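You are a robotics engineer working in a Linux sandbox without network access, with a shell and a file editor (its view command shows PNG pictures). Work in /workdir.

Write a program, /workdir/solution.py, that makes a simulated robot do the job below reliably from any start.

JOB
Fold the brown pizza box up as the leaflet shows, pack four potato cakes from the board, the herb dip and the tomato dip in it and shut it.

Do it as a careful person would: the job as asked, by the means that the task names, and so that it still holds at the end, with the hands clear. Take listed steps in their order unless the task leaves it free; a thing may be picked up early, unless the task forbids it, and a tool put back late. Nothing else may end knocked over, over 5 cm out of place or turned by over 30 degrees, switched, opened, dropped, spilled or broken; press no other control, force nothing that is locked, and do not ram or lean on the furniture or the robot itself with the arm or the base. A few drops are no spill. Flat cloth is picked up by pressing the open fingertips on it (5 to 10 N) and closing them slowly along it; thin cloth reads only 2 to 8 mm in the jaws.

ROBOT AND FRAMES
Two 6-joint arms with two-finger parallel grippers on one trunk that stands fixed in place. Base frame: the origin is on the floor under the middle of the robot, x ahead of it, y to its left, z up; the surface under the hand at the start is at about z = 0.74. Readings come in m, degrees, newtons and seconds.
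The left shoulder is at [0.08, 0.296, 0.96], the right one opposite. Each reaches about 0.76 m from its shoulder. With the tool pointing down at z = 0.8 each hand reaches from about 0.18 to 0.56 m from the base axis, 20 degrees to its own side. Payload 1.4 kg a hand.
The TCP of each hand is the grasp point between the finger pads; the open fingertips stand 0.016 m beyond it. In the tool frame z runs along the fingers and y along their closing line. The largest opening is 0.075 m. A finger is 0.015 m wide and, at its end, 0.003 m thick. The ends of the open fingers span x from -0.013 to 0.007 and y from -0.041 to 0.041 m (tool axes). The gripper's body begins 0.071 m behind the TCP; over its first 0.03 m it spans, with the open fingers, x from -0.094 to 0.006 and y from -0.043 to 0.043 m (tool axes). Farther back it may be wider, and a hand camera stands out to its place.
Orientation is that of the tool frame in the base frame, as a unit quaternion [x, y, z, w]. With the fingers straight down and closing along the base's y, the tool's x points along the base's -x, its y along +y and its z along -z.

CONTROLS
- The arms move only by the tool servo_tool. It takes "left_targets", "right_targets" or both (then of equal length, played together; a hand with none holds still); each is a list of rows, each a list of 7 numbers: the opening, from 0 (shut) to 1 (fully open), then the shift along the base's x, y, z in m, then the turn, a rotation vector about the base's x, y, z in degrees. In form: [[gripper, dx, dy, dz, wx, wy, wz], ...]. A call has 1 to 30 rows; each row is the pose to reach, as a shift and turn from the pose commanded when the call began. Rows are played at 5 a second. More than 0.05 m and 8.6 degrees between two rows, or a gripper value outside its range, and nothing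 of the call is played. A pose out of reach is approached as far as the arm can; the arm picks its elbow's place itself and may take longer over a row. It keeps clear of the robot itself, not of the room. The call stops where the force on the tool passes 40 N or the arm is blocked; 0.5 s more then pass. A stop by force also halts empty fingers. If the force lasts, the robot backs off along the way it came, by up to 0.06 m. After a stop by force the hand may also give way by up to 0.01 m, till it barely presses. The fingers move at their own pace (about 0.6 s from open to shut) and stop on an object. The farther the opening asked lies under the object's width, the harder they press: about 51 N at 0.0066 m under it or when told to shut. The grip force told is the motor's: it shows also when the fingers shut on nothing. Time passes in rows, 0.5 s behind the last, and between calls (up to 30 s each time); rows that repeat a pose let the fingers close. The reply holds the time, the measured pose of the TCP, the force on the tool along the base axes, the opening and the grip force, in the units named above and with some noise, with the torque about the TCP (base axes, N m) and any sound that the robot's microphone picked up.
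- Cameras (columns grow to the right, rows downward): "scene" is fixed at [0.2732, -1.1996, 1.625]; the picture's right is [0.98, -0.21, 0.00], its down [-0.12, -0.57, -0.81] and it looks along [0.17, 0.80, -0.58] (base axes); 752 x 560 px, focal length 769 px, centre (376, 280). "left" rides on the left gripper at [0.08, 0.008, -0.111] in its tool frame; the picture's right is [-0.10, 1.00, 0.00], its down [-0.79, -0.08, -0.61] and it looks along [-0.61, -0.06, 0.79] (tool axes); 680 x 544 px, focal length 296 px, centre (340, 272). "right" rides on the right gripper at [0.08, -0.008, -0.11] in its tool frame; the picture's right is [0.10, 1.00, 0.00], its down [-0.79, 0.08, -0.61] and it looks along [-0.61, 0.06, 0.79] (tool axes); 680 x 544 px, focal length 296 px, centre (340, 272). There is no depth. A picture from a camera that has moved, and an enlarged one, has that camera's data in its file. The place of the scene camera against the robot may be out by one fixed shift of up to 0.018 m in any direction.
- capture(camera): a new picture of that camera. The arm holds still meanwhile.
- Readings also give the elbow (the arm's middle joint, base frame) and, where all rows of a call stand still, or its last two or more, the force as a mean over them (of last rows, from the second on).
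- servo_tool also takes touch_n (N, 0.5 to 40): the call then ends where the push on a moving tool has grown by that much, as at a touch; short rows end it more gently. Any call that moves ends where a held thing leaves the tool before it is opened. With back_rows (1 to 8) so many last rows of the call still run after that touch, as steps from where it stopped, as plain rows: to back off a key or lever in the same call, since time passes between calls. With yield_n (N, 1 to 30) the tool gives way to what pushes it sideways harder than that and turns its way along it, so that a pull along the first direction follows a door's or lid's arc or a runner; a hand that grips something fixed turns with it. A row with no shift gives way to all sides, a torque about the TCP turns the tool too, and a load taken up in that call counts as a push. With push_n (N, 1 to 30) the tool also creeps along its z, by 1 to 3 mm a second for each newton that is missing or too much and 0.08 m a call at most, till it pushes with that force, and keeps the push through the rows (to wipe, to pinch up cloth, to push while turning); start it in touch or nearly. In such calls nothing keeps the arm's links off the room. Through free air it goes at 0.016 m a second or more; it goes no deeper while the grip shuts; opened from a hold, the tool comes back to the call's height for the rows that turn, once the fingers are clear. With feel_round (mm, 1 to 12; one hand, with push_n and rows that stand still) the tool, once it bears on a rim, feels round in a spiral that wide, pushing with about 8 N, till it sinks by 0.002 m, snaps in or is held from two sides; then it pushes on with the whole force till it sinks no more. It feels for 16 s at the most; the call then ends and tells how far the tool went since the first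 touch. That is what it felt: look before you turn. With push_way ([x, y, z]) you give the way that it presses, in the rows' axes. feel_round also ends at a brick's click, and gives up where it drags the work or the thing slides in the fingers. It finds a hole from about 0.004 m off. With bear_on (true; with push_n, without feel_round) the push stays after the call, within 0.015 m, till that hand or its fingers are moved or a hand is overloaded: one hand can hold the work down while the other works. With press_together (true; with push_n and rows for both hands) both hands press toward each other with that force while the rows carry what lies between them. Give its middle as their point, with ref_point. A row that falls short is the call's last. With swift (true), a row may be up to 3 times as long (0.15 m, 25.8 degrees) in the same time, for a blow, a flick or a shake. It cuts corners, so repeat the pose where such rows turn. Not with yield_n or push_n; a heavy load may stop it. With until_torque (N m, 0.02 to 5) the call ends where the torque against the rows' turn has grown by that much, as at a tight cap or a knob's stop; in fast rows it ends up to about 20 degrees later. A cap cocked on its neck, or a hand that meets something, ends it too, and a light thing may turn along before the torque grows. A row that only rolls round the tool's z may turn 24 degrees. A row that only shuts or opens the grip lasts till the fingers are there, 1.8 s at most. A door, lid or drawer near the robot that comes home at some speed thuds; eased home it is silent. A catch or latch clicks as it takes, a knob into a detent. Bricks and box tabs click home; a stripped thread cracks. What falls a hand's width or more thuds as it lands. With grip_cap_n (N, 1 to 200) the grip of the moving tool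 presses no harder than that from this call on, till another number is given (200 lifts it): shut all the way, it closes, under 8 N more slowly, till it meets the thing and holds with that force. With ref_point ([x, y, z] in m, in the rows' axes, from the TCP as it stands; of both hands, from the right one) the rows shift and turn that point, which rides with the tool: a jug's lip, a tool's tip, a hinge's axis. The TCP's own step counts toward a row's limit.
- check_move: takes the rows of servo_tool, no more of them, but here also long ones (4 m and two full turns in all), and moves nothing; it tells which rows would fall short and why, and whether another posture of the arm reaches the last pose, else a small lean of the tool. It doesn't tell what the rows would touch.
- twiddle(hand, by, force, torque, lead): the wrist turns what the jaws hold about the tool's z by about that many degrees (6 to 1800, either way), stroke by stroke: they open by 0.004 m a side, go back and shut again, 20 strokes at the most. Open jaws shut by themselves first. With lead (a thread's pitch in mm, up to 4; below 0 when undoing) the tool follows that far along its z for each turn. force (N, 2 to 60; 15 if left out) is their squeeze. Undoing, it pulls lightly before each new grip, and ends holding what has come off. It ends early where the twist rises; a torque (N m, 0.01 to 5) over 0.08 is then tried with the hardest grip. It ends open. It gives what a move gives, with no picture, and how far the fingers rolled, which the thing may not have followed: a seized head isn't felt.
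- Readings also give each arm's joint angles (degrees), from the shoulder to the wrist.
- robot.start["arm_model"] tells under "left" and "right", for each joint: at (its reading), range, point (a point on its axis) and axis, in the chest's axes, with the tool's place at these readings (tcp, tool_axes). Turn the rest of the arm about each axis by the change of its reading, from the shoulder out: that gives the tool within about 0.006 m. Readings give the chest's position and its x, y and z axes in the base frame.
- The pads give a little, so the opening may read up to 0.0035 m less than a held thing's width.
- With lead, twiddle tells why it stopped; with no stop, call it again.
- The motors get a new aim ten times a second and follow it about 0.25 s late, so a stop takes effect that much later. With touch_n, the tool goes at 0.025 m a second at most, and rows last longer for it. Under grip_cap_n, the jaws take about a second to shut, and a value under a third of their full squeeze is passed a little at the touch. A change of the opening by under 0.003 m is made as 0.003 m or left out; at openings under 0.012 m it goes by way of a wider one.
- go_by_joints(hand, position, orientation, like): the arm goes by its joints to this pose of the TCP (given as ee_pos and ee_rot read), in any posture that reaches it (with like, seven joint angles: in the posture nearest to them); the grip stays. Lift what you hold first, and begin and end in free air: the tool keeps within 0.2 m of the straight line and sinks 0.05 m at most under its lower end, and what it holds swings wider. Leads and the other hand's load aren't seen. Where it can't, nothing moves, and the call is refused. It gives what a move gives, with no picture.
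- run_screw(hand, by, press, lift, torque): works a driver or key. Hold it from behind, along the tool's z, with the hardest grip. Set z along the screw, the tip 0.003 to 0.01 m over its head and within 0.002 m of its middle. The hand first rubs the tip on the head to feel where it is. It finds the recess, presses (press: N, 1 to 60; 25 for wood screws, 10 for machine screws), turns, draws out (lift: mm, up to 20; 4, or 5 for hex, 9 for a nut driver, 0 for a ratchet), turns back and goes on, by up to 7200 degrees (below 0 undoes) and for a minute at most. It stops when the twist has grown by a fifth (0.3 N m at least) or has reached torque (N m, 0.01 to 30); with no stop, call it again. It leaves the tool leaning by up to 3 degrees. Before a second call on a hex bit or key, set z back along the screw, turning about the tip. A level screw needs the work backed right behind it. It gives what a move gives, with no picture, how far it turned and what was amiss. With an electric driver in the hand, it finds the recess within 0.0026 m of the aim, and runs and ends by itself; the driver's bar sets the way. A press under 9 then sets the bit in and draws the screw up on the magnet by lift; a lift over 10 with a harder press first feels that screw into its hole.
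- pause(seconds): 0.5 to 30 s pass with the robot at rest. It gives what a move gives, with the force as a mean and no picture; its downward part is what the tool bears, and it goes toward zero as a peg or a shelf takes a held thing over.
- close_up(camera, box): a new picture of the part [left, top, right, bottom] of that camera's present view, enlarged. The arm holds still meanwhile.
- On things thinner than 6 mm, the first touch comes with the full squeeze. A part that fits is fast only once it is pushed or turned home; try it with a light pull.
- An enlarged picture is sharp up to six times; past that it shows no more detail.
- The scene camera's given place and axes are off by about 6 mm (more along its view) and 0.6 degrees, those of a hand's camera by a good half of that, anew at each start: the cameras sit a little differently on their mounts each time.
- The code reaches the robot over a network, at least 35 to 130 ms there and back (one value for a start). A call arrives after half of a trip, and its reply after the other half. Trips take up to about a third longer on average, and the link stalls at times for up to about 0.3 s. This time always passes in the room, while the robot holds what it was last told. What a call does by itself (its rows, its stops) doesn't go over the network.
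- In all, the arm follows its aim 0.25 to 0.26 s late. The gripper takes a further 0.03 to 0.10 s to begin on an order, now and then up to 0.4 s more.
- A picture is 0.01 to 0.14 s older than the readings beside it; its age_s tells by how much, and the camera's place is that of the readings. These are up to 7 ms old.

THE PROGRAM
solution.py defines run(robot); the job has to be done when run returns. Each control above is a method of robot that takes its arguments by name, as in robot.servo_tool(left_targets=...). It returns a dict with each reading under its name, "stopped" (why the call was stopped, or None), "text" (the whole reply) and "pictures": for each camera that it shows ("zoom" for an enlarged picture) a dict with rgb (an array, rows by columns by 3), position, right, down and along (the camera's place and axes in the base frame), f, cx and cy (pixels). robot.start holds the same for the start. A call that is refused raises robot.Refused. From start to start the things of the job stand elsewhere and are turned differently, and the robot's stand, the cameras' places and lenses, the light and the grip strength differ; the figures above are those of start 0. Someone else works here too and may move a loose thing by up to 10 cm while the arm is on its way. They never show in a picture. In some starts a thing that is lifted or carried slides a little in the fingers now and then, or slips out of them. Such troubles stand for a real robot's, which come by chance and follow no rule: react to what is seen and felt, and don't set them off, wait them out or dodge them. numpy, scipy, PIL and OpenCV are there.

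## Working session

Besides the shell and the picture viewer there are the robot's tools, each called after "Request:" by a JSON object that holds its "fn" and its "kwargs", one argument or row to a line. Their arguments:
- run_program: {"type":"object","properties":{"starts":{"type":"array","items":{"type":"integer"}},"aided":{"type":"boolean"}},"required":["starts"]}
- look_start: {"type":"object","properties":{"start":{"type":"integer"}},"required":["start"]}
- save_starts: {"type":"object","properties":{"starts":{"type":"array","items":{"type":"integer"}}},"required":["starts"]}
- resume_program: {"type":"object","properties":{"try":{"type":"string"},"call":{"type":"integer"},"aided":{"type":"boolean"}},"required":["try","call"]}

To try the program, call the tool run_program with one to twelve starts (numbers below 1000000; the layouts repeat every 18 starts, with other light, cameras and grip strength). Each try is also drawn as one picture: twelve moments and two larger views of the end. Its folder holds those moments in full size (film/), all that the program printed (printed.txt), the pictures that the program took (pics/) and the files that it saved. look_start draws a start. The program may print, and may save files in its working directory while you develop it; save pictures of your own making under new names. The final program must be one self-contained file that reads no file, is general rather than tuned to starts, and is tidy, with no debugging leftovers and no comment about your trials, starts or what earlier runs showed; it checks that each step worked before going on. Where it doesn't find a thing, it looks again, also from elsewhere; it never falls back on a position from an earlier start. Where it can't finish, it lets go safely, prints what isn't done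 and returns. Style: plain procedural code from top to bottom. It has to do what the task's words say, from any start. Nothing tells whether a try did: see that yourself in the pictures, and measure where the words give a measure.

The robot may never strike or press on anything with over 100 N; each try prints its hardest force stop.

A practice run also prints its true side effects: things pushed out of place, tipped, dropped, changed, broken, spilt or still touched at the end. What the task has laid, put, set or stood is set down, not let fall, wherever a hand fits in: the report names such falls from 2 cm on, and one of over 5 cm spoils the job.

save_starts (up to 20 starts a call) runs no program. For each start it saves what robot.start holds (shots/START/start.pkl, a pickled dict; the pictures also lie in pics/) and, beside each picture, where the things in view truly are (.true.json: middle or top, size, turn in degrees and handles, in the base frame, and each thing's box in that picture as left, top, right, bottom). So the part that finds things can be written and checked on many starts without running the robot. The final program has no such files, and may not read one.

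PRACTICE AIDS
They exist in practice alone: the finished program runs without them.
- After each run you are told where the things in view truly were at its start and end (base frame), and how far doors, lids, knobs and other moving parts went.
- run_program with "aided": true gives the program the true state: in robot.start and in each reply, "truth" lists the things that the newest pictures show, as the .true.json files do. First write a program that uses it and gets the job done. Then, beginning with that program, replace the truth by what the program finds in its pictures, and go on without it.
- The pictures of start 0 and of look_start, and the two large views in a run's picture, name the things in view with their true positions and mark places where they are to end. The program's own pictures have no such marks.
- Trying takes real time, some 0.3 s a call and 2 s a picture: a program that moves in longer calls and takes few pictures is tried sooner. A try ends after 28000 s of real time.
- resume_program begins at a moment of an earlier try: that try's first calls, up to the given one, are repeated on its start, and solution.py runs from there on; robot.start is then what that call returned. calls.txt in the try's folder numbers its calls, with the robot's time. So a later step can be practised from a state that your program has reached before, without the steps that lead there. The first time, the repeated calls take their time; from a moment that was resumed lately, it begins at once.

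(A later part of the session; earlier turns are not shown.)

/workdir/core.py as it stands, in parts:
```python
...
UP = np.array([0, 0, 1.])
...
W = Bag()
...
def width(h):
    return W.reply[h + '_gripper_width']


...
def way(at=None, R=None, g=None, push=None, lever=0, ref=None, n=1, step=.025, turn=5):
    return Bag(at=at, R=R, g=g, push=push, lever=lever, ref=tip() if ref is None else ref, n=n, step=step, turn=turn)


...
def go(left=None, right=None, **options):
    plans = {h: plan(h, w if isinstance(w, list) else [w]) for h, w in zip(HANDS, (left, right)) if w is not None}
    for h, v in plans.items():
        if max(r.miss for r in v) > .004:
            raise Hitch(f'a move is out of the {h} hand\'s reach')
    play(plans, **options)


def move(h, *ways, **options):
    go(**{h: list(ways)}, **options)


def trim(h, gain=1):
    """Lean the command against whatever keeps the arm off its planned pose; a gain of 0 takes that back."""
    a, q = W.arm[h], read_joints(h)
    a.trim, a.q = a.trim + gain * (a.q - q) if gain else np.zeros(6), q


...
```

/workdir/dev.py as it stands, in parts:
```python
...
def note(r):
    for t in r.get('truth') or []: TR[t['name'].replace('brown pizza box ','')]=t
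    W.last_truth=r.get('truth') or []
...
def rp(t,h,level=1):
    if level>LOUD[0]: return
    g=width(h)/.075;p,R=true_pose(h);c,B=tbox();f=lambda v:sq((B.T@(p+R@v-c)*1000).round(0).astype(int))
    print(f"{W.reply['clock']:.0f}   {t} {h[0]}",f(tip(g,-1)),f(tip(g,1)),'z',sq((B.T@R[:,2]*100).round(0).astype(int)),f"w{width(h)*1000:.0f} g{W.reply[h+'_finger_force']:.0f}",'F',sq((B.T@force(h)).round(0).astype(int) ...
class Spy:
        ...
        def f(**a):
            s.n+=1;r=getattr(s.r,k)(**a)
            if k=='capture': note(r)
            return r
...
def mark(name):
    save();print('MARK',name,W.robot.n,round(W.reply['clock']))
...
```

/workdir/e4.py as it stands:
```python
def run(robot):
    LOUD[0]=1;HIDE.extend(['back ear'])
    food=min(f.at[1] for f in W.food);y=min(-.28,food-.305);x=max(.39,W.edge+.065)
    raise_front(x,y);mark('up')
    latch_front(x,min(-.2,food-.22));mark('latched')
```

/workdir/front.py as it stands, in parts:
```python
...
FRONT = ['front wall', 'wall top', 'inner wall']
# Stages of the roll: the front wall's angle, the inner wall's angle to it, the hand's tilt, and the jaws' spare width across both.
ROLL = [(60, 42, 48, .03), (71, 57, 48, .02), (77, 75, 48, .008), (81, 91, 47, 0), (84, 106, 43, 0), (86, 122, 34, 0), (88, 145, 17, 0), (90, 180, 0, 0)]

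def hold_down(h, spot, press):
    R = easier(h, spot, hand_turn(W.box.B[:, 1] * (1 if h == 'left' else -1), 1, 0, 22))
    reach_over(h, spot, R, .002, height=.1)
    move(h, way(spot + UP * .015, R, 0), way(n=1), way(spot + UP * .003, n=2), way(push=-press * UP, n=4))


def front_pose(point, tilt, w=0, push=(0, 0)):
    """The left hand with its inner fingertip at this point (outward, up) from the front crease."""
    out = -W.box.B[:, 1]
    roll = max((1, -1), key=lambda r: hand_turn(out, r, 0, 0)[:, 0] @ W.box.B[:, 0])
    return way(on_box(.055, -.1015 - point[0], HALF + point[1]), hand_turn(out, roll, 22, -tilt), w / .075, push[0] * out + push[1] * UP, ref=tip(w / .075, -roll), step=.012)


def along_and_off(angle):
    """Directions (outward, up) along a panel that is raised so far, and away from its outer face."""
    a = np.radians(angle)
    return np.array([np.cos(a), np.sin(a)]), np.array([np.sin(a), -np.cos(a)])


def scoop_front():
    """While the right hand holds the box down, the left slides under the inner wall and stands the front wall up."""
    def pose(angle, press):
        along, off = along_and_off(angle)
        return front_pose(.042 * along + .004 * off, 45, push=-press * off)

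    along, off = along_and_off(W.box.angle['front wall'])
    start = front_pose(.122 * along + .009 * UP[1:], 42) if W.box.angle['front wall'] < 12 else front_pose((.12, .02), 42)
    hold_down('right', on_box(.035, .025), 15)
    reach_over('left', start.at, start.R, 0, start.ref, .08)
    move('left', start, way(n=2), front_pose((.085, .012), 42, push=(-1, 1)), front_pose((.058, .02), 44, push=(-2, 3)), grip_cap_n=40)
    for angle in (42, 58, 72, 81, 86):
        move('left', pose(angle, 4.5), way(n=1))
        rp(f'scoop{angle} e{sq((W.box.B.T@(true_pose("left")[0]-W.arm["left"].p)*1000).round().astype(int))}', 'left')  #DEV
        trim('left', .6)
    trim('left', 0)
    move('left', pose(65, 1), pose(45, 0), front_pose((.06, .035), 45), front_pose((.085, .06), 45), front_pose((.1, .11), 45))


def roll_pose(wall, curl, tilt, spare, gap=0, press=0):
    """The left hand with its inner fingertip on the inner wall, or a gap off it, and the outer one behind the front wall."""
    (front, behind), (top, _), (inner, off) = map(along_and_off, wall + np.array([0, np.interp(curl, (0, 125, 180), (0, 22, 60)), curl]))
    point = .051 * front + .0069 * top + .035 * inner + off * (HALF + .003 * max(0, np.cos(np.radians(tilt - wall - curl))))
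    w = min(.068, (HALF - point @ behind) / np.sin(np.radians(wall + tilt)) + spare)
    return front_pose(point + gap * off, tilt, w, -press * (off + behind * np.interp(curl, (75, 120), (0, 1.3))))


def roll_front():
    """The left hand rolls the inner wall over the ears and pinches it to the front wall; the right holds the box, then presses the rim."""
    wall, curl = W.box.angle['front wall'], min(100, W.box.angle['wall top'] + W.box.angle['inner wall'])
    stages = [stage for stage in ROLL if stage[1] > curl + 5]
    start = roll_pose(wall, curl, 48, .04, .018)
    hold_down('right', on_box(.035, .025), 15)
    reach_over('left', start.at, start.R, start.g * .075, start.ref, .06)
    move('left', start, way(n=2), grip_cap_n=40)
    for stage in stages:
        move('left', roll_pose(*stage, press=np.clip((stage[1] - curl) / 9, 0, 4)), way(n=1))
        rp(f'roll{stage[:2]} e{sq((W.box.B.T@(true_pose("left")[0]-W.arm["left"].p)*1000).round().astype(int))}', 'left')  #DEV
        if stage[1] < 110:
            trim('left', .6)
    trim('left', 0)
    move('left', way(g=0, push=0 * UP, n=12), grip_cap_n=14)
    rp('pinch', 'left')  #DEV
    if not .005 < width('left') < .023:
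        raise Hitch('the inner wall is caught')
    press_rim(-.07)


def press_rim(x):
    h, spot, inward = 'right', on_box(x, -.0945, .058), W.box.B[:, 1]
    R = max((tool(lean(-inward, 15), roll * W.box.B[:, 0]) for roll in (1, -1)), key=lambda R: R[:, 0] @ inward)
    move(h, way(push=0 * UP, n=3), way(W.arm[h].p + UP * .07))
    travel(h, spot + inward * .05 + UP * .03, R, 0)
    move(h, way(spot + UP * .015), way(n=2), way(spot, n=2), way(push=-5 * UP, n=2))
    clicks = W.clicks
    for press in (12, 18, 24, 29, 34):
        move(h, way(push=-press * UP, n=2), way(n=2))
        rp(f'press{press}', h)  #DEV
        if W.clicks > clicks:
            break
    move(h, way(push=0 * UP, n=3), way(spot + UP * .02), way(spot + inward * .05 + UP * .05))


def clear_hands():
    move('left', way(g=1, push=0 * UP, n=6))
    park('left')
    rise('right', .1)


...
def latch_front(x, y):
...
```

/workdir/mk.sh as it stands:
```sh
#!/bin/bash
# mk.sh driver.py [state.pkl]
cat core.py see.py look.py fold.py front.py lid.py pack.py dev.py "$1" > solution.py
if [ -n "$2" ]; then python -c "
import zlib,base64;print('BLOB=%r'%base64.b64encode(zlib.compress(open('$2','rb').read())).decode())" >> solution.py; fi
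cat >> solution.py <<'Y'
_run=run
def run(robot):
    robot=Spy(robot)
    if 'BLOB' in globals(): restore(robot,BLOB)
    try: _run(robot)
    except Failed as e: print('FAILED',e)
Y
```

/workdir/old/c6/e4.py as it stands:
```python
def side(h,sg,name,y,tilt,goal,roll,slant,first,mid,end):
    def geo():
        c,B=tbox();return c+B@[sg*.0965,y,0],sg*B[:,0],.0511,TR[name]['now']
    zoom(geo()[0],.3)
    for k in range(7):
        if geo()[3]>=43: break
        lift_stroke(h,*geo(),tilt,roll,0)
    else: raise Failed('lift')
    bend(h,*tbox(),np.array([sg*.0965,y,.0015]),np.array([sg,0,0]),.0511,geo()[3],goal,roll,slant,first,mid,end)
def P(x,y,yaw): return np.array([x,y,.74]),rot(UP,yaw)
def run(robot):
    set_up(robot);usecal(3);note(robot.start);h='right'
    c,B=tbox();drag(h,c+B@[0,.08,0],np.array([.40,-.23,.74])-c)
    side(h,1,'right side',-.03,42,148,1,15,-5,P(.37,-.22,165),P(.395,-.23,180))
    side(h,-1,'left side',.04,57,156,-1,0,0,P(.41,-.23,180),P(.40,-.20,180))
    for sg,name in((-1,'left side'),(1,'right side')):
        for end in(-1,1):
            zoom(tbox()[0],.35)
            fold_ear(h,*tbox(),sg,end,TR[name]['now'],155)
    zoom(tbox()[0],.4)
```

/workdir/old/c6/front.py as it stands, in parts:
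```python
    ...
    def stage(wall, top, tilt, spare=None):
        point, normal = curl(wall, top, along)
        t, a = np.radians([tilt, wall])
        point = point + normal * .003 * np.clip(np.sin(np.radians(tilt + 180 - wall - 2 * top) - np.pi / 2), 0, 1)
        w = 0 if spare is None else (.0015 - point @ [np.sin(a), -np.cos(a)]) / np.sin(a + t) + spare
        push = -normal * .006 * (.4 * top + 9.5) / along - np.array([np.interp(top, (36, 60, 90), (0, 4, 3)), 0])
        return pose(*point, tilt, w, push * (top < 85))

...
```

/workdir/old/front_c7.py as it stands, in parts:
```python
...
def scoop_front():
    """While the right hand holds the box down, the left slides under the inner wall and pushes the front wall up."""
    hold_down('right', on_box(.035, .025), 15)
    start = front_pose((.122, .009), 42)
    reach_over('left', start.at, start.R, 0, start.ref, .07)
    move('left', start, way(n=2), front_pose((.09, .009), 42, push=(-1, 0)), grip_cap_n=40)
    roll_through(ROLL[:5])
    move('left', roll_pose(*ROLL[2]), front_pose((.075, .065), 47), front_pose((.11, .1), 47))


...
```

Request:
{"fn": "resume_program", "kwargs": {
  "try": "080_start0",
  "call": 696,
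  "aided": true
}}

```text
start 0: the program ran to its end; ended at 1115 s after 103 calls; force stops 1, the hardest at 40 N; side effects: none; picture: runs/081_start0/film.png
truly, at the start (base frame, m): brown pizza box middle [0.413, -0.176, 0.741], turned -142.0 degrees; potato cake middle [0.521, 0.133, 0.758], turned -109.0 degrees; brown pizza box inside top [0.414, -0.177, 0.743], turned -142.0 degrees; potato cake middle [0.547, 0.215, 0.758], turned -39.0 degrees; potato cake middle [0.464, 0.244, 0.758], turned 101.0 degrees; potato cake middle [0.439, 0.162, 0.758], turned 31.0 degrees; herb dip middle [0.353, 0.19, 0.761], turned 71.0 degrees; tomato dip middle [0.381, 0.272, 0.761], turned 71.0 degrees; brown pizza box front wall middle [0.335, -0.076, 0.741], turned to -0.0 degrees (shut 90.0, open 0.0); brown pizza box wall top middle [0.317, -0.053, 0.741], turned to -0.0 degrees (shut 90.0, open 0.0); brown pizza box inner wall middle [0.299, -0.031, 0.741], turned to 0.0 degrees (shut 90.0, open 0.0); brown pizza box right front ear middle [0.239, -0.151, 0.741], turned to -0.0 degrees (shut 90.0, open 0.0); board middle [0.45, 0.202, 0.744], turned 71.0 degrees; brown pizza box right side middle [0.317, -0.251, 0.741], turned to 0.0 degrees (shut 90.0, open 0.0); brown pizza box left front ear middle [0.43, 0.0, 0.741], turned to -0.0 degrees (shut 90.0, open 0.0); brown pizza box left side middle [0.509, -0.1, 0.741], turned to 0.0 degrees (shut 90.0, open 0.0)
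truly, at the end (base frame, m): brown pizza box middle [0.393, -0.251, 0.741], turned -177.0 degrees; potato cake middle [0.521, 0.133, 0.758], turned -109.0 degrees; brown pizza box inside top [0.393, -0.253, 0.743], turned -177.0 degrees; potato cake middle [0.547, 0.215, 0.758], turned -39.0 degrees; potato cake middle [0.464, 0.244, 0.758], turned 101.0 degrees; potato cake middle [0.439, 0.162, 0.758], turned 31.0 degrees; herb dip middle [0.353, 0.19, 0.761], turned 71.0 degrees; tomato dip middle [0.381, 0.272, 0.761], turned 71.0 degrees; brown pizza box inner wall middle [0.385, -0.119, 0.812], turned to 38.5 degrees (shut 90.0, open 0.0); brown pizza box wall top middle [0.385, -0.117, 0.785], turned to 8.3 degrees (shut 90.0, open 0.0); brown pizza box front wall middle [0.386, -0.134, 0.762], turned to 52.0 degrees (shut 90.0, open 0.0); brown pizza box left front ear middle [0.458, -0.147, 0.771], turned to 86.0 degrees (shut 90.0, open 0.0); brown pizza box right front ear middle [0.316, -0.157, 0.771], turned to 89.4 degrees (shut 90.0, open 0.0); brown pizza box left side middle [0.493, -0.245, 0.767], turned to 80.9 degrees (shut 90.0, open 0.0); brown pizza box right side middle [0.293, -0.257, 0.767], turned to 81.6 degrees (shut 90.0, open 0.0); brown pizza box right back ear middle [0.327, -0.354, 0.771], turned to 88.9 degrees (shut 90.0, open 0.0)
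truly, parts that move: brown pizza box front wall turns from 90 (shut) to 0 (open) degrees: -0 at the start, -0 to 92.8 on the way, 52 at the end; brown pizza box wall top turns from 90 (shut) to 0 (open) degrees: -0 at the start, -0 to 21.6 on the way, 8.3 at the end; brown pizza box inner wall turns from 90 (shut) to 0 (open) degrees: 0 at the start, 0 to 73.7 on the way, 38.5 at the end; brown pizza box right front ear turns from 90 (shut) to 0 (open) degrees: -0 at the start, -0.7 to 165.2 on the way, 89.4 at the end; brown pizza box right side turns from 90 (shut) to 0 (open) degrees: 0 at the start, 0 to 91 on the way, 81.6 at the end; brown pizza box left front ear turns from 90 (shut) to 0 (open) degrees: -0 at the start, -1.2 to 157.1 on the way, 86 at the end; brown pizza box left side turns from 90 (shut) to 0 (open) degrees: 0 at the start, 0 to 133.1 on the way, 80.9 at the end; brown pizza box right back ear turns from 90 (shut) to 0 (open) degrees: 0.1 at the start, -0.6 to 164.9 on the way, 88.9 at the end
1011 see712 @388,-280,181 d1,1,-0.3 280/317 | iw=29 lfe=86 ls=82 rfe=89 rs=82 wt=5
1027   scoop42 e-10,-20,-6 l 43,-160,20 43,-160,20 z -40,61,-69 w0 g39 F 4,-17,4 fw=15 iw=39 rfe=89 rs=82 wt=13
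1028   scoop58 e-9,-20,-12 l 45,-157,22 45,-157,22 z -39,60,-70 w0 g39 F 2,-19,5 fw=18 iw=38 rfe=89 rs=82 wt=13
1029   scoop72 e6,21,14 l 57,-114,55 57,-114,55 z -35,71,-61 w0 g39 F 2,-6,1 fw=80 iw=31 rfe=89 rs=82 wt=7
1030   scoop81 e11,28,26 l 63,-100,70 63,-100,70 z -32,76,-56 w0 g39 F 3,-4,2 fw=89 iw=31 rfe=89 rs=82 wt=8
1031   scoop86 e8,23,24 l 60,-101,68 60,-101,68 z -33,75,-57 w0 g39 F 4,-5,5 fw=89 iw=32 rfe=89 rs=82 wt=9
1048 see743 @388,-297,182 d1,-2,-0.1 229/264 fw=43 iw=41 | fw=44 iw=31 lfe=86 ls=81 rfe=89 rs=82 wt=8
MARK up 743 1048
1072 see759 @388,-200,181 d1,1,-0.2 262/305 | fw=44 iw=31 lfe=86 ls=81 rfe=89 rs=82 wt=8
1089   roll(71, 57) e0,0,-1 l 54,-101,84 54,-138,43 z -37,69,-62 w56 g0 F 2,-5,3 fw=80 iw=34 rfe=89 rs=82 wt=9
1090   roll(77, 75) e0,1,0 l 54,-83,75 54,-118,36 z -37,69,-62 w52 g1 F 1,-4,5 fw=89 iw=45 rfe=90 rs=82 wt=12
1091   roll(81, 91) e0,0,0 l 54,-75,65 55,-108,30 z -37,68,-63 w49 g1 F 3,-7,6 fw=92 iw=58 rfe=106 rs=82 wt=19
1093   roll(84, 106) e-1,0,5 l 54,-72,59 53,-105,27 z -37,64,-67 w46 g2 F 4,-9,8 fw=93 iw=68 rfe=112 rs=82 wt=22
1094 EXTRA ['stopped in row 3 (right hand): the force on the tool passed its limit at 40 N (the readings are from after the stop); the commanded pose is now the measured one']
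HITCH roll_front stopped in row 3 (right hand): the force on the tool passed its limit at 40 N (the readings are from after the stop); the commanded pose is now the me
1095 EXTRA ['stopped in row 2 (left hand): the held thing left the tool; the commanded pose is now the measured one']
1115 see799 @392,-252,184 d0,0,0.6 233/281 fw=47 wt=37 iw=15 | fw=52 iw=38 lfe=86 ls=81 rfe=89 rs=82 wt=8
FAILED dev stop
```

```bash
cd /workdir && python - <<'E'
s=open('front.py').read()
a=s.index('# Stages of the roll');b=s.index('def hold_down')
s=s[:a]+'''# Stages of the roll: the front wall's angle, the inner wall's angle to it, how far out on it the fingertip bears, the hand's tilt and the jaws' spare width.
ROLL = [(64, 30, .035, 50, .03), (78, 40, .032, 52, .025), (82, 60, .037, 52, .008), (83, 75, .039, 44, .003), (84, 91, .039, 32, .002),
        (85, 106, .038, 20, .002), (86, 122, .036, 9, .001), (87, 145, .034, 2, 0), (89, 180, .03, 0, 0)]


'''+s[b:]
s=s.replace("def roll_pose(wall, curl, tilt,","def roll_pose(wall, curl, reach, tilt,").replace(".0069 * top + .035 * inner",".0069 * top + reach * inner")
s=s.replace("np.interp(curl, (75, 120), (0, 1.3))","np.interp(curl, (75, 120), (0, .8))")
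s=s.replace('''    stages = [stage for stage in ROLL if stage[1] > curl + 5]
    start = roll_pose(wall, curl, 48, .04, .018)
''','''    stages = [(w, max(c, curl + 4), *rest) for w, c, *rest in ROLL if w > min(wall, 80)]
    start = roll_pose(wall, curl, .036, 50, .04, .018)
''')
s=s.replace("press=np.clip((stage[1] - curl) / 9, 0, 4)","press=np.clip(1.5 + (stage[1] - curl) / 14, 0, 4)")
s=s.replace('''    along, off = along_and_off(W.box.angle['front wall'])
    start = front_pose(.122 * along + .009 * UP[1:], 42) if W.box.angle['front wall'] < 12 else front_pose((.12, .02), 42)
''','''    start = front_pose((.122, .009), 42)
''')
s=s.replace("front_pose((.085, .012), 42, push=(-1, 1)), front_pose((.058, .02), 44, push=(-2, 3)), grip_cap_n=40)",
"front_pose((.085, .007), 42, push=(-1, .5)), front_pose((.046, .006), 45, push=(-2, 1.5)), way(n=1), grip_cap_n=40)\n    rp('under', 'left')  #DEV")
s=s.replace("for angle in (42, 58, 72, 81, 86):","for angle in (25, 42, 58, 72, 81, 86):")
s=s.replace("pose(angle, 4.5)","pose(angle, 3.5)")
open('front.py','w').write(s)
E
./mk.sh e4.py runs/080_start0/st696.pkl
```

```text
(no output)
```

Request:
{"fn": "resume_program", "kwargs": {
  "try": "080_start0",
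  "call": 696,
  "aided": true
}}

```text
start 0: the program ran to its end; ended at 1188 s after 161 calls; force stops 0; side effects: none; picture: runs/082_start0/film.png
truly, at the start (base frame, m): brown pizza box middle [0.413, -0.176, 0.741], turned -142.0 degrees; potato cake middle [0.521, 0.133, 0.758], turned -109.0 degrees; brown pizza box inside top [0.414, -0.177, 0.743], turned -142.0 degrees; potato cake middle [0.547, 0.215, 0.758], turned -39.0 degrees; potato cake middle [0.464, 0.244, 0.758], turned 101.0 degrees; potato cake middle [0.439, 0.162, 0.758], turned 31.0 degrees; herb dip middle [0.353, 0.19, 0.761], turned 71.0 degrees; tomato dip middle [0.381, 0.272, 0.761], turned 71.0 degrees; brown pizza box front wall middle [0.335, -0.076, 0.741], turned to -0.0 degrees (shut 90.0, open 0.0); brown pizza box wall top middle [0.317, -0.053, 0.741], turned to -0.0 degrees (shut 90.0, open 0.0); brown pizza box inner wall middle [0.299, -0.031, 0.741], turned to 0.0 degrees (shut 90.0, open 0.0); brown pizza box right front ear middle [0.239, -0.151, 0.741], turned to -0.0 degrees (shut 90.0, open 0.0); board middle [0.45, 0.202, 0.744], turned 71.0 degrees; brown pizza box right side middle [0.317, -0.251, 0.741], turned to 0.0 degrees (shut 90.0, open 0.0); brown pizza box left front ear middle [0.43, 0.0, 0.741], turned to -0.0 degrees (shut 90.0, open 0.0); brown pizza box left side middle [0.509, -0.1, 0.741], turned to 0.0 degrees (shut 90.0, open 0.0)
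truly, at the end (base frame, m): brown pizza box middle [0.386, -0.227, 0.742], turned -177.0 degrees; potato cake middle [0.521, 0.133, 0.758], turned -109.0 degrees; brown pizza box inside top [0.387, -0.229, 0.743], turned -177.0 degrees; potato cake middle [0.547, 0.215, 0.758], turned -39.0 degrees; potato cake middle [0.464, 0.244, 0.758], turned 101.0 degrees; potato cake middle [0.439, 0.162, 0.758], turned 31.0 degrees; herb dip middle [0.353, 0.19, 0.761], turned 71.0 degrees; tomato dip middle [0.381, 0.272, 0.761], turned 71.0 degrees; brown pizza box inner wall middle [0.379, -0.099, 0.812], turned to 45.7 degrees (shut 90.0, open 0.0); brown pizza box wall top middle [0.379, -0.094, 0.785], turned to 8.4 degrees (shut 90.0, open 0.0); brown pizza box front wall middle [0.38, -0.11, 0.762], turned to 53.0 degrees (shut 90.0, open 0.0); brown pizza box left front ear middle [0.453, -0.123, 0.771], turned to 85.9 degrees (shut 90.0, open 0.0); brown pizza box right front ear middle [0.31, -0.133, 0.771], turned to 89.4 degrees (shut 90.0, open 0.0); brown pizza box left side middle [0.487, -0.222, 0.767], turned to 80.6 degrees (shut 90.0, open 0.0); brown pizza box right side middle [0.286, -0.233, 0.767], turned to 81.7 degrees (shut 90.0, open 0.0); brown pizza box left back ear middle [0.465, -0.323, 0.771], turned to 86.3 degrees (shut 90.0, open 0.0)
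truly, parts that move: brown pizza box front wall turns from 90 (shut) to 0 (open) degrees: -0 at the start, -0 to 92.7 on the way, 53 at the end; brown pizza box wall top turns from 90 (shut) to 0 (open) degrees: -0 at the start, -0 to 22 on the way, 8.4 at the end; brown pizza box inner wall turns from 90 (shut) to 0 (open) degrees: 0 at the start, 0 to 85.3 on the way, 45.7 at the end; brown pizza box right front ear turns from 90 (shut) to 0 (open) degrees: -0 at the start, -0 to 109.3 on the way, 89.4 at the end; brown pizza box right side turns from 90 (shut) to 0 (open) degrees: 0 at the start, 0 to 90.1 on the way, 81.7 at the end; brown pizza box left front ear turns from 90 (shut) to 0 (open) degrees: -0 at the start, -0 to 107.4 on the way, 85.9 at the end; brown pizza box left side turns from 90 (shut) to 0 (open) degrees: 0 at the start, 0 to 81.7 on the way, 80.6 at the end; brown pizza box right back ear turns from 90 (shut) to 0 (open) degrees: 89.6 at the start, 88.6 to 89.6 on the way, 88.6 at the end
s blocked (hand on something outside); the commanded pose is now the measured one
1048 see745 @391,-337,184 d1,-1,-0.3 219/256 fw=-1 iw=39 | iw=31 lfe=85 ls=82 rfe=89 rs=82 wt=7
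1073 see761 @388,-280,181 d1,-1,-0.1 278/312 | iw=31 lfe=85 ls=82 rfe=89 rs=82 wt=7
1090   under l 47,-161,4 47,-161,4 z -39,63,-67 w0 g39 F 4,-15,6 fw=3 iw=48 rfe=89 rs=82 wt=14
1091   scoop25 e-7,-18,-8 l 47,-160,7 47,-160,7 z -39,61,-69 w0 g39 F 1,-12,-2 fw=4 iw=49 rfe=89 rs=82 wt=14
1092   scoop42 e-5,-19,-14 l 48,-158,12 48,-158,12 z -39,61,-69 w0 g40 F 0,-15,-3 fw=9 iw=45 rfe=89 rs=82 wt=14
1093   scoop58 e-2,-15,-16 l 49,-155,19 49,-155,19 z -37,61,-70 w0 g39 F 0,-16,-2 fw=16 iw=40 rfe=89 rs=82 wt=13
1095 EXTRA ['stopped in row 2 (left hand): the arm was blocked (hand on something outside); the commanded pose is now the measured one']
HITCH scoop_front stopped in row 2 (left hand): the arm was blocked (hand on something outside); the commanded pose is now the measured one
1113 see795 @389,-336,188 d1,-2,0.1 235/258 fw=42 iw=42 | fw=43 iw=31 lfe=86 ls=81 rfe=89 rs=82 wt=8
MARK up 795 1113
1138 see811 @386,-200,181 d0,1,-0.2 280/319 | fw=43 iw=31 lfe=86 ls=81 rfe=89 rs=82 wt=8
1154   roll(64, np.float64(45.51388625211336)) e-2,4,5 l 53,-114,94 52,-150,48 z -38,73,-57 w58 g0 F 3,-4,2 fw=67 iw=36 rfe=89 rs=82 wt=9
1156   roll(78, np.float64(45.51388625211336)) e-1,0,1 l 53,-97,87 53,-131,44 z -38,73,-57 w55 g0 F 1,-5,4 fw=76 iw=41 rfe=89 rs=82 wt=11
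1157   roll(82, 60) e-1,-1,0 l 53,-82,83 53,-116,39 z -37,73,-57 w55 g0 F 2,-5,4 fw=85 iw=44 rfe=89 rs=82 wt=12
1158   roll(83, 75) e-2,1,0 l 53,-71,75 52,-110,37 z -38,65,-66 w55 g1 F 0,-1,0 fw=91 iw=51 rfe=92 rs=82 wt=15
1160   roll(84, 91) e-1,0,1 l 53,-67,65 53,-109,39 z -37,49,-79 w49 g0 F 1,-6,5 fw=92 iw=61 rfe=100 rs=82 wt=19
1161   roll(85, 106) e-2,4,4 l 53,-63,58 52,-104,42 z -38,34,-86 w44 g1 F 2,-6,4 fw=92 iw=70 rfe=107 rs=82 wt=22
1163   roll(86, 122) e-2,4,12 l 52,-67,56 52,-102,49 z -39,17,-91 w36 g0 F 2,-7,7 fw=92 iw=80 rfe=103 rs=82 wt=17
1164   roll(87, 145) e-3,4,22 l 52,-74,55 51,-101,54 z -39,6,-92 w27 g6 F 2,-7,10 fw=92 iw=85 rfe=102 rs=82 wt=14
1165   roll(89, 180) e-4,5,32 l 50,-88,58 50,-100,58 z -40,3,-92 w12 g9 F 3,-4,11 fw=92 iw=85 rfe=101 rs=82 wt=15
1168   pinch l 47,-95,60 47,-95,60 z -41,2,-91 w0 g2 F 2,-2,14 fw=92 iw=68 rfe=105 rs=82 wt=17
HITCH roll_front the inner wall is caught
1188 see857 @385,-225,184 d1,3,0.1 258/307 fw=52 wt=40 iw=17 | fw=53 iw=46 lfe=86 ls=81 rfe=89 rs=82 wt=8
FAILED dev stop
```

```bash
cd /workdir && python - <<'E'
s=open('front.py').read()
a=s.index('ROLL = [');b=s.index('def hold_down')
s=s[:a]+'''ROLL = [(64, 30, .035, 50, .03), (78, 40, .032, 52, .025), (82, 60, .037, 52, .01), (84, 72, .037, 44, .006), (85, 84, .033, 36, .005), (85, 96, .032, 28, .004),
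        (85, 108, .031, 20, .004), (86, 120, .031, 12, .003), (86, 132, .031, 6, .002), (87, 152, .031, 2, 0), (89, 180, .03, 0, 0)]


'''+s[b:]
s=s.replace("-press * (off + behind * np.interp(curl, (75, 120), (0, .8)))","-press * off")
s=s.replace("(w, max(c, curl + 4), *rest)","(w, round(max(c, curl + 4)), *rest)")
s=s.replace("press=np.clip(1.5 + (stage[1] - curl) / 14, 0, 4)","press=np.clip(1.5 + (stage[1] - curl) / 14, 0, 6)")
s=s.replace("if stage[1] < 110:","if stage[1] < 140:")
open('front.py','w').write(s)
E
cat > e5.py <<'E'
def run(robot):
    LOUD[0]=1;HIDE.extend(['back ear'])
    note(robot.capture(camera='scene'))
    food=min(f.at[1] for f in W.food);x=max(.39,W.edge+.065)
    latch_front(x,min(-.2,food-.22));mark('latched')
E
./mk.sh e5.py runs/082_start0/st811.pkl
```

```text
(no output)
```

Request:
{"fn": "resume_program", "kwargs": {
  "try": "082_start0",
  "call": 811,
  "aided": true
}}

```text
start 0: the program ran to its end; ended at 1203 s after 63 calls; force stops 0; side effects: none; picture: runs/083_start0/film.png
truly, at the start (base frame, m): brown pizza box middle [0.413, -0.176, 0.741], turned -142.0 degrees; potato cake middle [0.521, 0.133, 0.758], turned -109.0 degrees; brown pizza box inside top [0.414, -0.177, 0.743], turned -142.0 degrees; potato cake middle [0.547, 0.215, 0.758], turned -39.0 degrees; potato cake middle [0.464, 0.244, 0.758], turned 101.0 degrees; potato cake middle [0.439, 0.162, 0.758], turned 31.0 degrees; herb dip middle [0.353, 0.19, 0.761], turned 71.0 degrees; tomato dip middle [0.381, 0.272, 0.761], turned 71.0 degrees; brown pizza box front wall middle [0.335, -0.076, 0.741], turned to -0.0 degrees (shut 90.0, open 0.0); brown pizza box wall top middle [0.317, -0.053, 0.741], turned to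 -0.0 degrees (shut 90.0, open 0.0); brown pizza box inner wall middle [0.299, -0.031, 0.741], turned to 0.0 degrees (shut 90.0, open 0.0); brown pizza box right front ear middle [0.239, -0.151, 0.741], turned to -0.0 degrees (shut 90.0, open 0.0); board middle [0.45, 0.202, 0.744], turned 71.0 degrees; brown pizza box right side middle [0.317, -0.251, 0.741], turned to 0.0 degrees (shut 90.0, open 0.0); brown pizza box left front ear middle [0.43, 0.0, 0.741], turned to -0.0 degrees (shut 90.0, open 0.0); brown pizza box left side middle [0.509, -0.1, 0.741], turned to 0.0 degrees (shut 90.0, open 0.0)
truly, at the end (base frame, m): brown pizza box middle [0.388, -0.199, 0.741], turned -179.0 degrees; potato cake middle [0.521, 0.133, 0.758], turned -109.0 degrees; brown pizza box inside top [0.388, -0.201, 0.743], turned -179.0 degrees; potato cake middle [0.547, 0.215, 0.758], turned -39.0 degrees; potato cake middle [0.464, 0.244, 0.758], turned 101.0 degrees; potato cake middle [0.439, 0.162, 0.758], turned 31.0 degrees; herb dip middle [0.353, 0.19, 0.761], turned 71.0 degrees; tomato dip middle [0.381, 0.272, 0.761], turned 71.0 degrees; brown pizza box inner wall middle [0.386, -0.086, 0.802], turned to 75.9 degrees (shut 90.0, open 0.0); brown pizza box right front ear middle [0.315, -0.101, 0.771], turned to 88.2 degrees (shut 90.0, open 0.0); brown pizza box wall top middle [0.386, -0.065, 0.785], turned to 19.8 degrees (shut 90.0, open 0.0); brown pizza box front wall middle [0.386, -0.082, 0.762], turned to 52.0 degrees (shut 90.0, open 0.0); brown pizza box right side middle [0.288, -0.201, 0.767], turned to 82.0 degrees (shut 90.0, open 0.0); brown pizza box left front ear middle [0.458, -0.098, 0.771], turned to 85.9 degrees (shut 90.0, open 0.0); brown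 pizza box left side middle [0.488, -0.198, 0.767], turned to 81.9 degrees (shut 90.0, open 0.0); brown pizza box right back ear middle [0.317, -0.299, 0.771], turned to 88.6 degrees (shut 90.0, open 0.0)
truly, parts that move: brown pizza box front wall turns from 90 (shut) to 0 (open) degrees: -0 at the start, -0 to 90.7 on the way, 52 at the end; brown pizza box wall top turns from 90 (shut) to 0 (open) degrees: -0 at the start, -0 to 40.8 on the way, 19.8 at the end; brown pizza box inner wall turns from 90 (shut) to 0 (open) degrees: 0 at the start, 0 to 127.1 on the way, 75.9 at the end; brown pizza box right front ear turns from 90 (shut) to 0 (open) degrees: -0 at the start, -0 to 91.8 on the way, 88.2 at the end; brown pizza box right side turns from 90 (shut) to 0 (open) degrees: 0 at the start, 0 to 90.1 on the way, 82 at the end; brown pizza box left front ear turns from 90 (shut) to 0 (open) degrees: -0 at the start, -0 to 90 on the way, 85.9 at the end; brown pizza box left side turns from 90 (shut) to 0 (open) degrees: 0 at the start, 0 to 87.4 on the way, 81.9 at the end; brown pizza box right back ear turns from 90 (shut) to 0 (open) degrees: 89.6 at the start, 88.6 to 89.6 on the way, 88.6 at the end
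1154   roll(64, 46) e-2,5,5 l 53,-113,94 52,-149,48 z -37,73,-57 w58 g0 F 2,-4,2 fw=67 iw=36 rfe=89 rs=82 wt=9
1156   roll(78, 46) e-1,0,1 l 53,-98,86 53,-132,43 z -38,73,-57 w55 g0 F 2,-5,3 fw=76 iw=40 rfe=89 rs=82 wt=11
1157   roll(82, 60) e-1,0,-1 l 53,-81,82 53,-117,37 z -37,73,-57 w58 g0 F 2,-5,3 fw=86 iw=44 rfe=89 rs=82 wt=12
1158   roll(84, 72) e-1,1,1 l 53,-72,77 53,-111,39 z -38,65,-66 w54 g0 F 0,-1,0 fw=91 iw=49 rfe=92 rs=82 wt=14
1159   roll(85, 84) e-1,3,2 l 52,-70,69 52,-108,41 z -37,56,-74 w47 g0 F -1,-2,1 fw=91 iw=58 rfe=92 rs=82 wt=17
1160   roll(85, 96) e-1,1,1 l 53,-72,61 52,-109,40 z -38,44,-81 w43 g2 F 1,-3,6 fw=89 iw=69 rfe=90 rs=82 wt=20
1162   roll(85, 108) e-1,-2,0 l 53,-77,54 53,-114,40 z -38,31,-87 w39 g2 F 2,-2,6 fw=84 iw=85 rfe=89 rs=82 wt=20
1163   roll(86, 120) e-1,-2,1 l 53,-77,48 52,-112,41 z -37,19,-91 w36 g2 F 1,-1,6 fw=86 iw=96 rfe=89 rs=83 wt=20
1164   roll(86, 132) e-2,-2,1 l 52,-80,42 52,-111,39 z -38,10,-92 w31 g2 F 1,-1,5 fw=88 iw=109 lfe=89 rfe=89 rs=84 wt=18
1165   roll(87, 152) e-2,-2,8 l 51,-86,40 51,-108,39 z -38,3,-92 w23 g8 F 2,-3,6 fw=90 iw=117 lfe=90 rfe=90 rs=84 wt=20
1166   roll(89, 180) e-3,0,13 l 50,-90,39 50,-108,39 z -38,1,-92 w18 g33 F 2,-2,5 fw=90 iw=120 lfe=90 rfe=90 rs=85 wt=24
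1170   pinch l 50,-87,41 50,-103,40 z -39,2,-92 w16 g11 F 3,-4,6 fw=90 iw=126 lfe=90 rfe=90 rs=86 wt=24
1180   press12 r -69,-95,56 -69,-95,56 z 0,-25,-97 w0 g39 F -3,0,16 fw=90 iw=127 lfe=90 ls=87 rfe=90 rs=87 wt=25
1181   press18 r -68,-94,55 -68,-94,55 z 1,-25,-97 w0 g40 F -2,0,21 fw=90 iw=127 lfe=90 ls=87 rfe=90 rs=87 wt=26
1183   press24 r -66,-92,52 -66,-92,52 z 1,-24,-97 w0 g40 F -1,-1,25 fw=90 iw=126 lfe=90 ls=87 rfe=90 rs=87 wt=30
1185   press29 r -64,-91,47 -64,-91,47 z 2,-24,-97 w0 g39 F 0,1,29 fw=90 iw=125 lfe=90 ls=87 rfe=90 rs=87 wt=34
1187   press34 r -64,-91,46 -64,-91,46 z 2,-23,-97 w0 g39 F -2,-1,33 fw=90 iw=124 lfe=90 ls=87 rfe=90 rs=87 wt=39
1203 see874 @387,-197,181 d1,2,-0.4 320/353 fw=49 wt=51 iw=47 | fw=52 iw=76 lfe=86 ls=82 rfe=88 rs=82 wt=20
FAILED dev stop
```

```bash
cd /workdir && python - <<'E'
s=open('front.py').read()
s=s.replace("(85, 108, .031, 20, .004), (86, 120, .031, 12, .003), (86, 132, .031, 6, .002), (87, 152, .031, 2, 0), (89, 180, .03, 0, 0)]",
"(86, 108, .032, 20, .004), (87, 120, .035, 12, .004), (88, 132, .039, 6, .004), (89, 146, .04, 2, .003), (90, 160, .039, 0, .002)]")
s=s.replace("if stage[1] < 140:","if stage[1] < 150:")
s=s.replace("    trim('left', 0)\n    move('left', way(g=0, push=0 * UP, n=12), grip_cap_n=14)\n","    trim('left', 0)\n    move('left', front_pose((-.003, .021), 0, 0, (0, -3)), way(n=10), grip_cap_n=16)\n")
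s=s.replace("clear_hands():\n    move('left', way(g=1, push=0 * UP, n=6))","clear_hands():\n    trim('left', 0)\n    move('left', way(g=1, push=0 * UP, n=6))")
open('front.py','w').write(s)
E
grep -n "front_pose((-.003" front.py
```

```text
71:    move('left', front_pose((-.003, .021), 0, 0, (0, -3)), way(n=10), grip_cap_n=16)
```

```bash
cd /workdir && ./mk.sh e5.py runs/082_start0/st811.pkl
```

```text
(no output)
```

Request:
{"fn": "resume_program", "kwargs": {
  "try": "082_start0",
  "call": 811,
  "aided": true
}}

```text
start 0: the program ran to its end; ended at 1202 s after 63 calls; force stops 0; side effects: none; picture: runs/084_start0/film.png
truly, at the start (base frame, m): brown pizza box middle [0.413, -0.176, 0.741], turned -142.0 degrees; potato cake middle [0.521, 0.133, 0.758], turned -109.0 degrees; brown pizza box inside top [0.414, -0.177, 0.743], turned -142.0 degrees; potato cake middle [0.547, 0.215, 0.758], turned -39.0 degrees; potato cake middle [0.464, 0.244, 0.758], turned 101.0 degrees; potato cake middle [0.439, 0.162, 0.758], turned 31.0 degrees; herb dip middle [0.353, 0.19, 0.761], turned 71.0 degrees; tomato dip middle [0.381, 0.272, 0.761], turned 71.0 degrees; brown pizza box front wall middle [0.335, -0.076, 0.741], turned to -0.0 degrees (shut 90.0, open 0.0); brown pizza box wall top middle [0.317, -0.053, 0.741], turned to -0.0 degrees (shut 90.0, open 0.0); brown pizza box inner wall middle [0.299, -0.031, 0.741], turned to 0.0 degrees (shut 90.0, open 0.0); brown pizza box right front ear middle [0.239, -0.151, 0.741], turned to -0.0 degrees (shut 90.0, open 0.0); board middle [0.45, 0.202, 0.744], turned 71.0 degrees; brown pizza box right side middle [0.317, -0.251, 0.741], turned to 0.0 degrees (shut 90.0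, open 0.0); brown pizza box left front ear middle [0.43, 0.0, 0.741], turned to -0.0 degrees (shut 90.0, open 0.0); brown pizza box left side middle [0.509, -0.1, 0.741], turned to 0.0 degrees (shut 90.0, open 0.0)
truly, at the end (base frame, m): brown pizza box middle [0.388, -0.2, 0.741], turned -179.0 degrees; potato cake middle [0.521, 0.133, 0.758], turned -109.0 degrees; brown pizza box inside top [0.388, -0.202, 0.743], turned -179.0 degrees; potato cake middle [0.547, 0.215, 0.758], turned -39.0 degrees; potato cake middle [0.464, 0.244, 0.758], turned 101.0 degrees; potato cake middle [0.439, 0.162, 0.758], turned 31.0 degrees; herb dip middle [0.353, 0.19, 0.761], turned 71.0 degrees; tomato dip middle [0.381, 0.272, 0.761], turned 71.0 degrees; brown pizza box inner wall middle [0.387, -0.091, 0.796], turned to 74.5 degrees (shut 90.0, open 0.0); brown pizza box right front ear middle [0.316, -0.102, 0.771], turned to 87.8 degrees (shut 90.0, open 0.0); brown pizza box wall top middle [0.387, -0.067, 0.785], turned to 35.8 degrees (shut 90.0, open 0.0); brown pizza box front wall middle [0.387, -0.083, 0.762], turned to 52.2 degrees (shut 90.0, open 0.0); brown pizza box right side middle [0.288, -0.201, 0.767], turned to 81.9 degrees (shut 90.0, open 0.0); brown pizza box left front ear middle [0.459, -0.099, 0.771], turned to 85.8 degrees (shut 90.0, open 0.0); brown pizza box left side middle [0.488, -0.199, 0.767], turned to 81.9 degrees (shut 90.0, open 0.0); brown pizza box right back ear middle [0.317, -0.3, 0.771], turned to 88.6 degrees (shut 90.0, open 0.0)
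truly, parts that move: brown pizza box front wall turns from 90 (shut) to 0 (open) degrees: -0 at the start, -0 to 90.7 on the way, 52.2 at the end; brown pizza box wall top turns from 90 (shut) to 0 (open) degrees: -0 at the start, -0 to 69.1 on the way, 35.8 at the end; brown pizza box inner wall turns from 90 (shut) to 0 (open) degrees: 0 at the start, 0 to 125.6 on the way, 74.5 at the end; brown pizza box right front ear turns from 90 (shut) to 0 (open) degrees: -0 at the start, -0 to 91.8 on the way, 87.8 at the end; brown pizza box right side turns from 90 (shut) to 0 (open) degrees: 0 at the start, 0 to 88.3 on the way, 81.9 at the end; brown pizza box left front ear turns from 90 (shut) to 0 (open) degrees: -0 at the start, -0 to 90 on the way, 85.8 at the end; brown pizza box left side turns from 90 (shut) to 0 (open) degrees: 0 at the start, 0 to 88.3 on the way, 81.9 at the end; brown pizza box left back ear turns from 90 (shut) to 0 (open) degrees: 86.3 at the start, 86.3 to 86.3 on the way, 86.3 at the end
1154   roll(64, 46) e-2,4,5 l 52,-114,94 51,-150,48 z -38,73,-57 w58 g0 F 1,-5,4 fw=67 iw=36 rfe=89 rs=82 wt=9
1156   roll(78, 46) e-1,0,1 l 53,-97,87 53,-131,43 z -38,73,-57 w55 g0 F 1,-5,3 fw=76 iw=41 rfe=89 rs=82 wt=11
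1157   roll(82, 60) e-1,-1,0 l 53,-81,83 53,-117,37 z -37,73,-57 w58 g0 F 2,-5,4 fw=85 iw=44 rfe=89 rs=82 wt=12
1158   roll(84, 72) e-2,2,1 l 53,-72,77 52,-110,39 z -37,65,-66 w54 g1 F 0,-1,0 fw=91 iw=49 rfe=91 rs=82 wt=14
1159   roll(85, 84) e-2,4,2 l 53,-69,69 53,-108,41 z -38,55,-74 w47 g2 F -1,-1,1 fw=91 iw=59 rfe=92 rs=82 wt=17
1160   roll(85, 96) e-1,2,2 l 53,-72,62 53,-109,42 z -38,44,-81 w42 g2 F 2,-3,5 fw=90 iw=67 rfe=90 rs=82 wt=19
1162   roll(86, 108) e-1,-3,-1 l 54,-76,52 54,-113,38 z -37,31,-87 w40 g2 F 1,-2,6 fw=86 iw=88 rfe=89 rs=82 wt=20
1163   roll(87, 120) e-1,-6,-2 l 53,-77,42 53,-116,35 z -37,17,-91 w40 g1 F 1,-2,6 fw=89 iw=105 lfe=89 rfe=89 rs=83 wt=19
1164   roll(88, 132) e-1,-7,7 l 52,-77,41 52,-117,38 z -38,8,-92 w40 g1 F 2,-4,8 fw=89 iw=107 lfe=90 rfe=90 rs=83 wt=19
1165   roll(89, 146) e-2,-1,10 l 51,-76,36 51,-108,35 z -39,4,-92 w32 g2 F 1,-2,9 fw=89 iw=110 lfe=90 rfe=90 rs=83 wt=19
1166   roll(90, 160) e-3,-1,13 l 50,-82,34 50,-108,34 z -38,0,-92 w26 g27 F 3,-4,11 fw=90 iw=115 lfe=90 rfe=90 rs=84 wt=23
1170   pinch l 51,-83,33 51,-104,33 z -39,2,-92 w22 g12 F -1,3,10 fw=90 iw=123 lfe=90 rfe=90 rs=86 wt=25
1180   press12 r -69,-95,55 -69,-95,55 z 0,-25,-97 w0 g39 F -2,0,14 fw=90 iw=124 lfe=90 ls=87 rfe=90 rs=87 wt=45
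1182   press18 r -69,-93,53 -69,-93,53 z 1,-24,-97 w0 g40 F -1,0,20 fw=90 iw=122 lfe=90 ls=88 rfe=90 rs=88 wt=54
1184   press24 r -66,-91,51 -66,-91,51 z 1,-24,-97 w0 g39 F 0,1,24 fw=90 iw=120 lfe=90 ls=88 rfe=90 rs=88 wt=60
1185   press29 r -64,-91,46 -64,-91,46 z 2,-23,-97 w0 g40 F -2,0,29 fw=90 iw=118 lfe=90 ls=88 rfe=90 rs=88 wt=61
1186   press34 r -64,-90,45 -64,-90,45 z 2,-23,-97 w0 g39 F -2,-1,32 fw=90 iw=113 lfe=90 ls=88 rfe=90 rs=88 wt=67
1202 see874 @388,-198,181 d2,2,-0.6 330/356 fw=53 wt=45 iw=66 | fw=52 iw=74 lfe=86 ls=82 rfe=88 rs=82 wt=36
FAILED dev stop
```

```bash
cd /workdir && grep -v '^ *File' runs/046*/printed.txt | cut -c1-150 | tail -16
```

```text
   err [-1. -4. 11.]
409 shut l 48,-90,28 48,-107,29 z -39,-2,-92 w17 g10 F 4,-7,11 @384,-181,741 180 t0 fw=90 iw=124 lfe=90 rbe=87 rfe=90 rs=87 wt=37
   err [-2.  0. 11.]
MARK 408.9
room 41.214410976865445
416 above r -64,-98,74 -64,-98,74 z 0,-26,-97 w0 g41 F 5,5,1 @384,-183,741 180 t0 fw=90 iw=121 lfe=90 ls=88 rbe=87 rfe=90 rs=88 wt=58
417 on r -61,-96,54 -61,-96,54 z 1,-25,-97 w0 g41 F -2,1,7 @384,-183,741 180 t0 fw=90 iw=120 lbe=86 lfe=90 ls=88 rfe=90 rs=88 wt=59
418 p10 r -61,-95,54 -61,-95,54 z 1,-25,-97 w0 g41 F 0,0,12 @384,-183,741 180 t0 fw=90 iw=119 lbe=86 lfe=90 ls=88 rfe=90 rs=88 wt=60
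420 p16 r -60,-95,53 -60,-95,53 z 2,-25,-97 w0 g40 F -1,0,18 @384,-183,741 180 t0 fw=90 iw=119 lbe=86 lfe=90 ls=88 rfe=90 rs=88 wt=61
421 p22 r -58,-94,51 -58,-94,51 z 2,-24,-97 w0 g41 F 0,0,23 @384,-183,741 180 t0 fw=90 iw=117 lbe=86 lfe=90 ls=88 rfe=90 rs=88 wt=63
422 p28 r -56,-92,46 -56,-92,46 z 3,-23,-97 w0 g41 F -2,-1,28 @384,-183,741 180 t0 fw=90 iw=110 lbe=86 lfe=90 ls=88 rfe=90 rs=88 wt=70
EXTRA ['heard: click, click']
423 p34 r -55,-91,44 -55,-91,44 z 3,-23,-97 w0 g41 F -1,0,32 @384,-183,741 180 t0 fw=90 iw=101 lbe=86 lfe=90 ls=89 rfe=90 rs=89 wt=80
425 off r -67,-47,105 -67,-47,105 z 0,-26,-97 w0 g41 F -5,-2,0 @384,-183,741 180 t0 fw=90 iw=100 lbe=86 lfe=90 ls=89 rfe=90 rs=89 wt=80
427 open l 51,-65,12 50,-140,14 z -38,-3,-92 w75 g0 F -1,1,1 @384,-183,741 180 t0 fw=90 iw=101 lbe=86 lfe=90 ls=89 rfe=90 rs=89 wt=78
428 open l 50,-61,100 50,-136,100 z -40,0,-92 w75 g0 F -1,-1,-3 @384,-183,741 180 t0 fw=90 iw=101 lbe=86 lfe=90 ls=89 rfe=90 rs=89 wt=78
```

```bash
cd /workdir && python - <<'E'
s=open('front.py').read()
s=s.replace("way(n=10), grip_cap_n=16)\n    rp('pinch', 'left')  #DEV\n","way(n=16), grip_cap_n=35)\n    rp('pinch', 'left')  #DEV\n")
s=s.replace('''    clicks = W.clicks
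    for press in (12, 18, 24, 29, 34):
        move(h, way(push=-press * UP, n=2), way(n=2))
        rp(f'press{press}', h)  #DEV
''','''    move(h, way(push=-15 * UP, n=3))
    move('left', way(n=4), grip_cap_n=9)
    clicks = W.clicks
    for press, draw in ((24, 5), (30, 9), (32, 13), (33, 17), (35, 20)):
        go([way(push=-draw * UP, n=3), way(n=3)], [way(push=-press * UP, n=3), way(n=3)])
        rp(f'press{press}', h)  #DEV
        rp(f'press{press}', 'left')  #DEV
''')
s=s.replace("if not .005 < width('left') < .023:","if not .005 < width('left') < .02:")
s=s.replace("    return front_pose(point + gap * off, tilt, w, -press * off)","    return front_pose(point + gap * off, tilt, w, press * (inner * .7 * (115 < curl < 150) - off))")
s=s.replace("        rp(f'roll{stage[:2]}","        if stage[1]>100: rp(f'roll{stage[:2]}")
open('front.py','w').write(s)
E
./mk.sh e5.py runs/082_start0/st811.pkl
```

```text
(no output)
```

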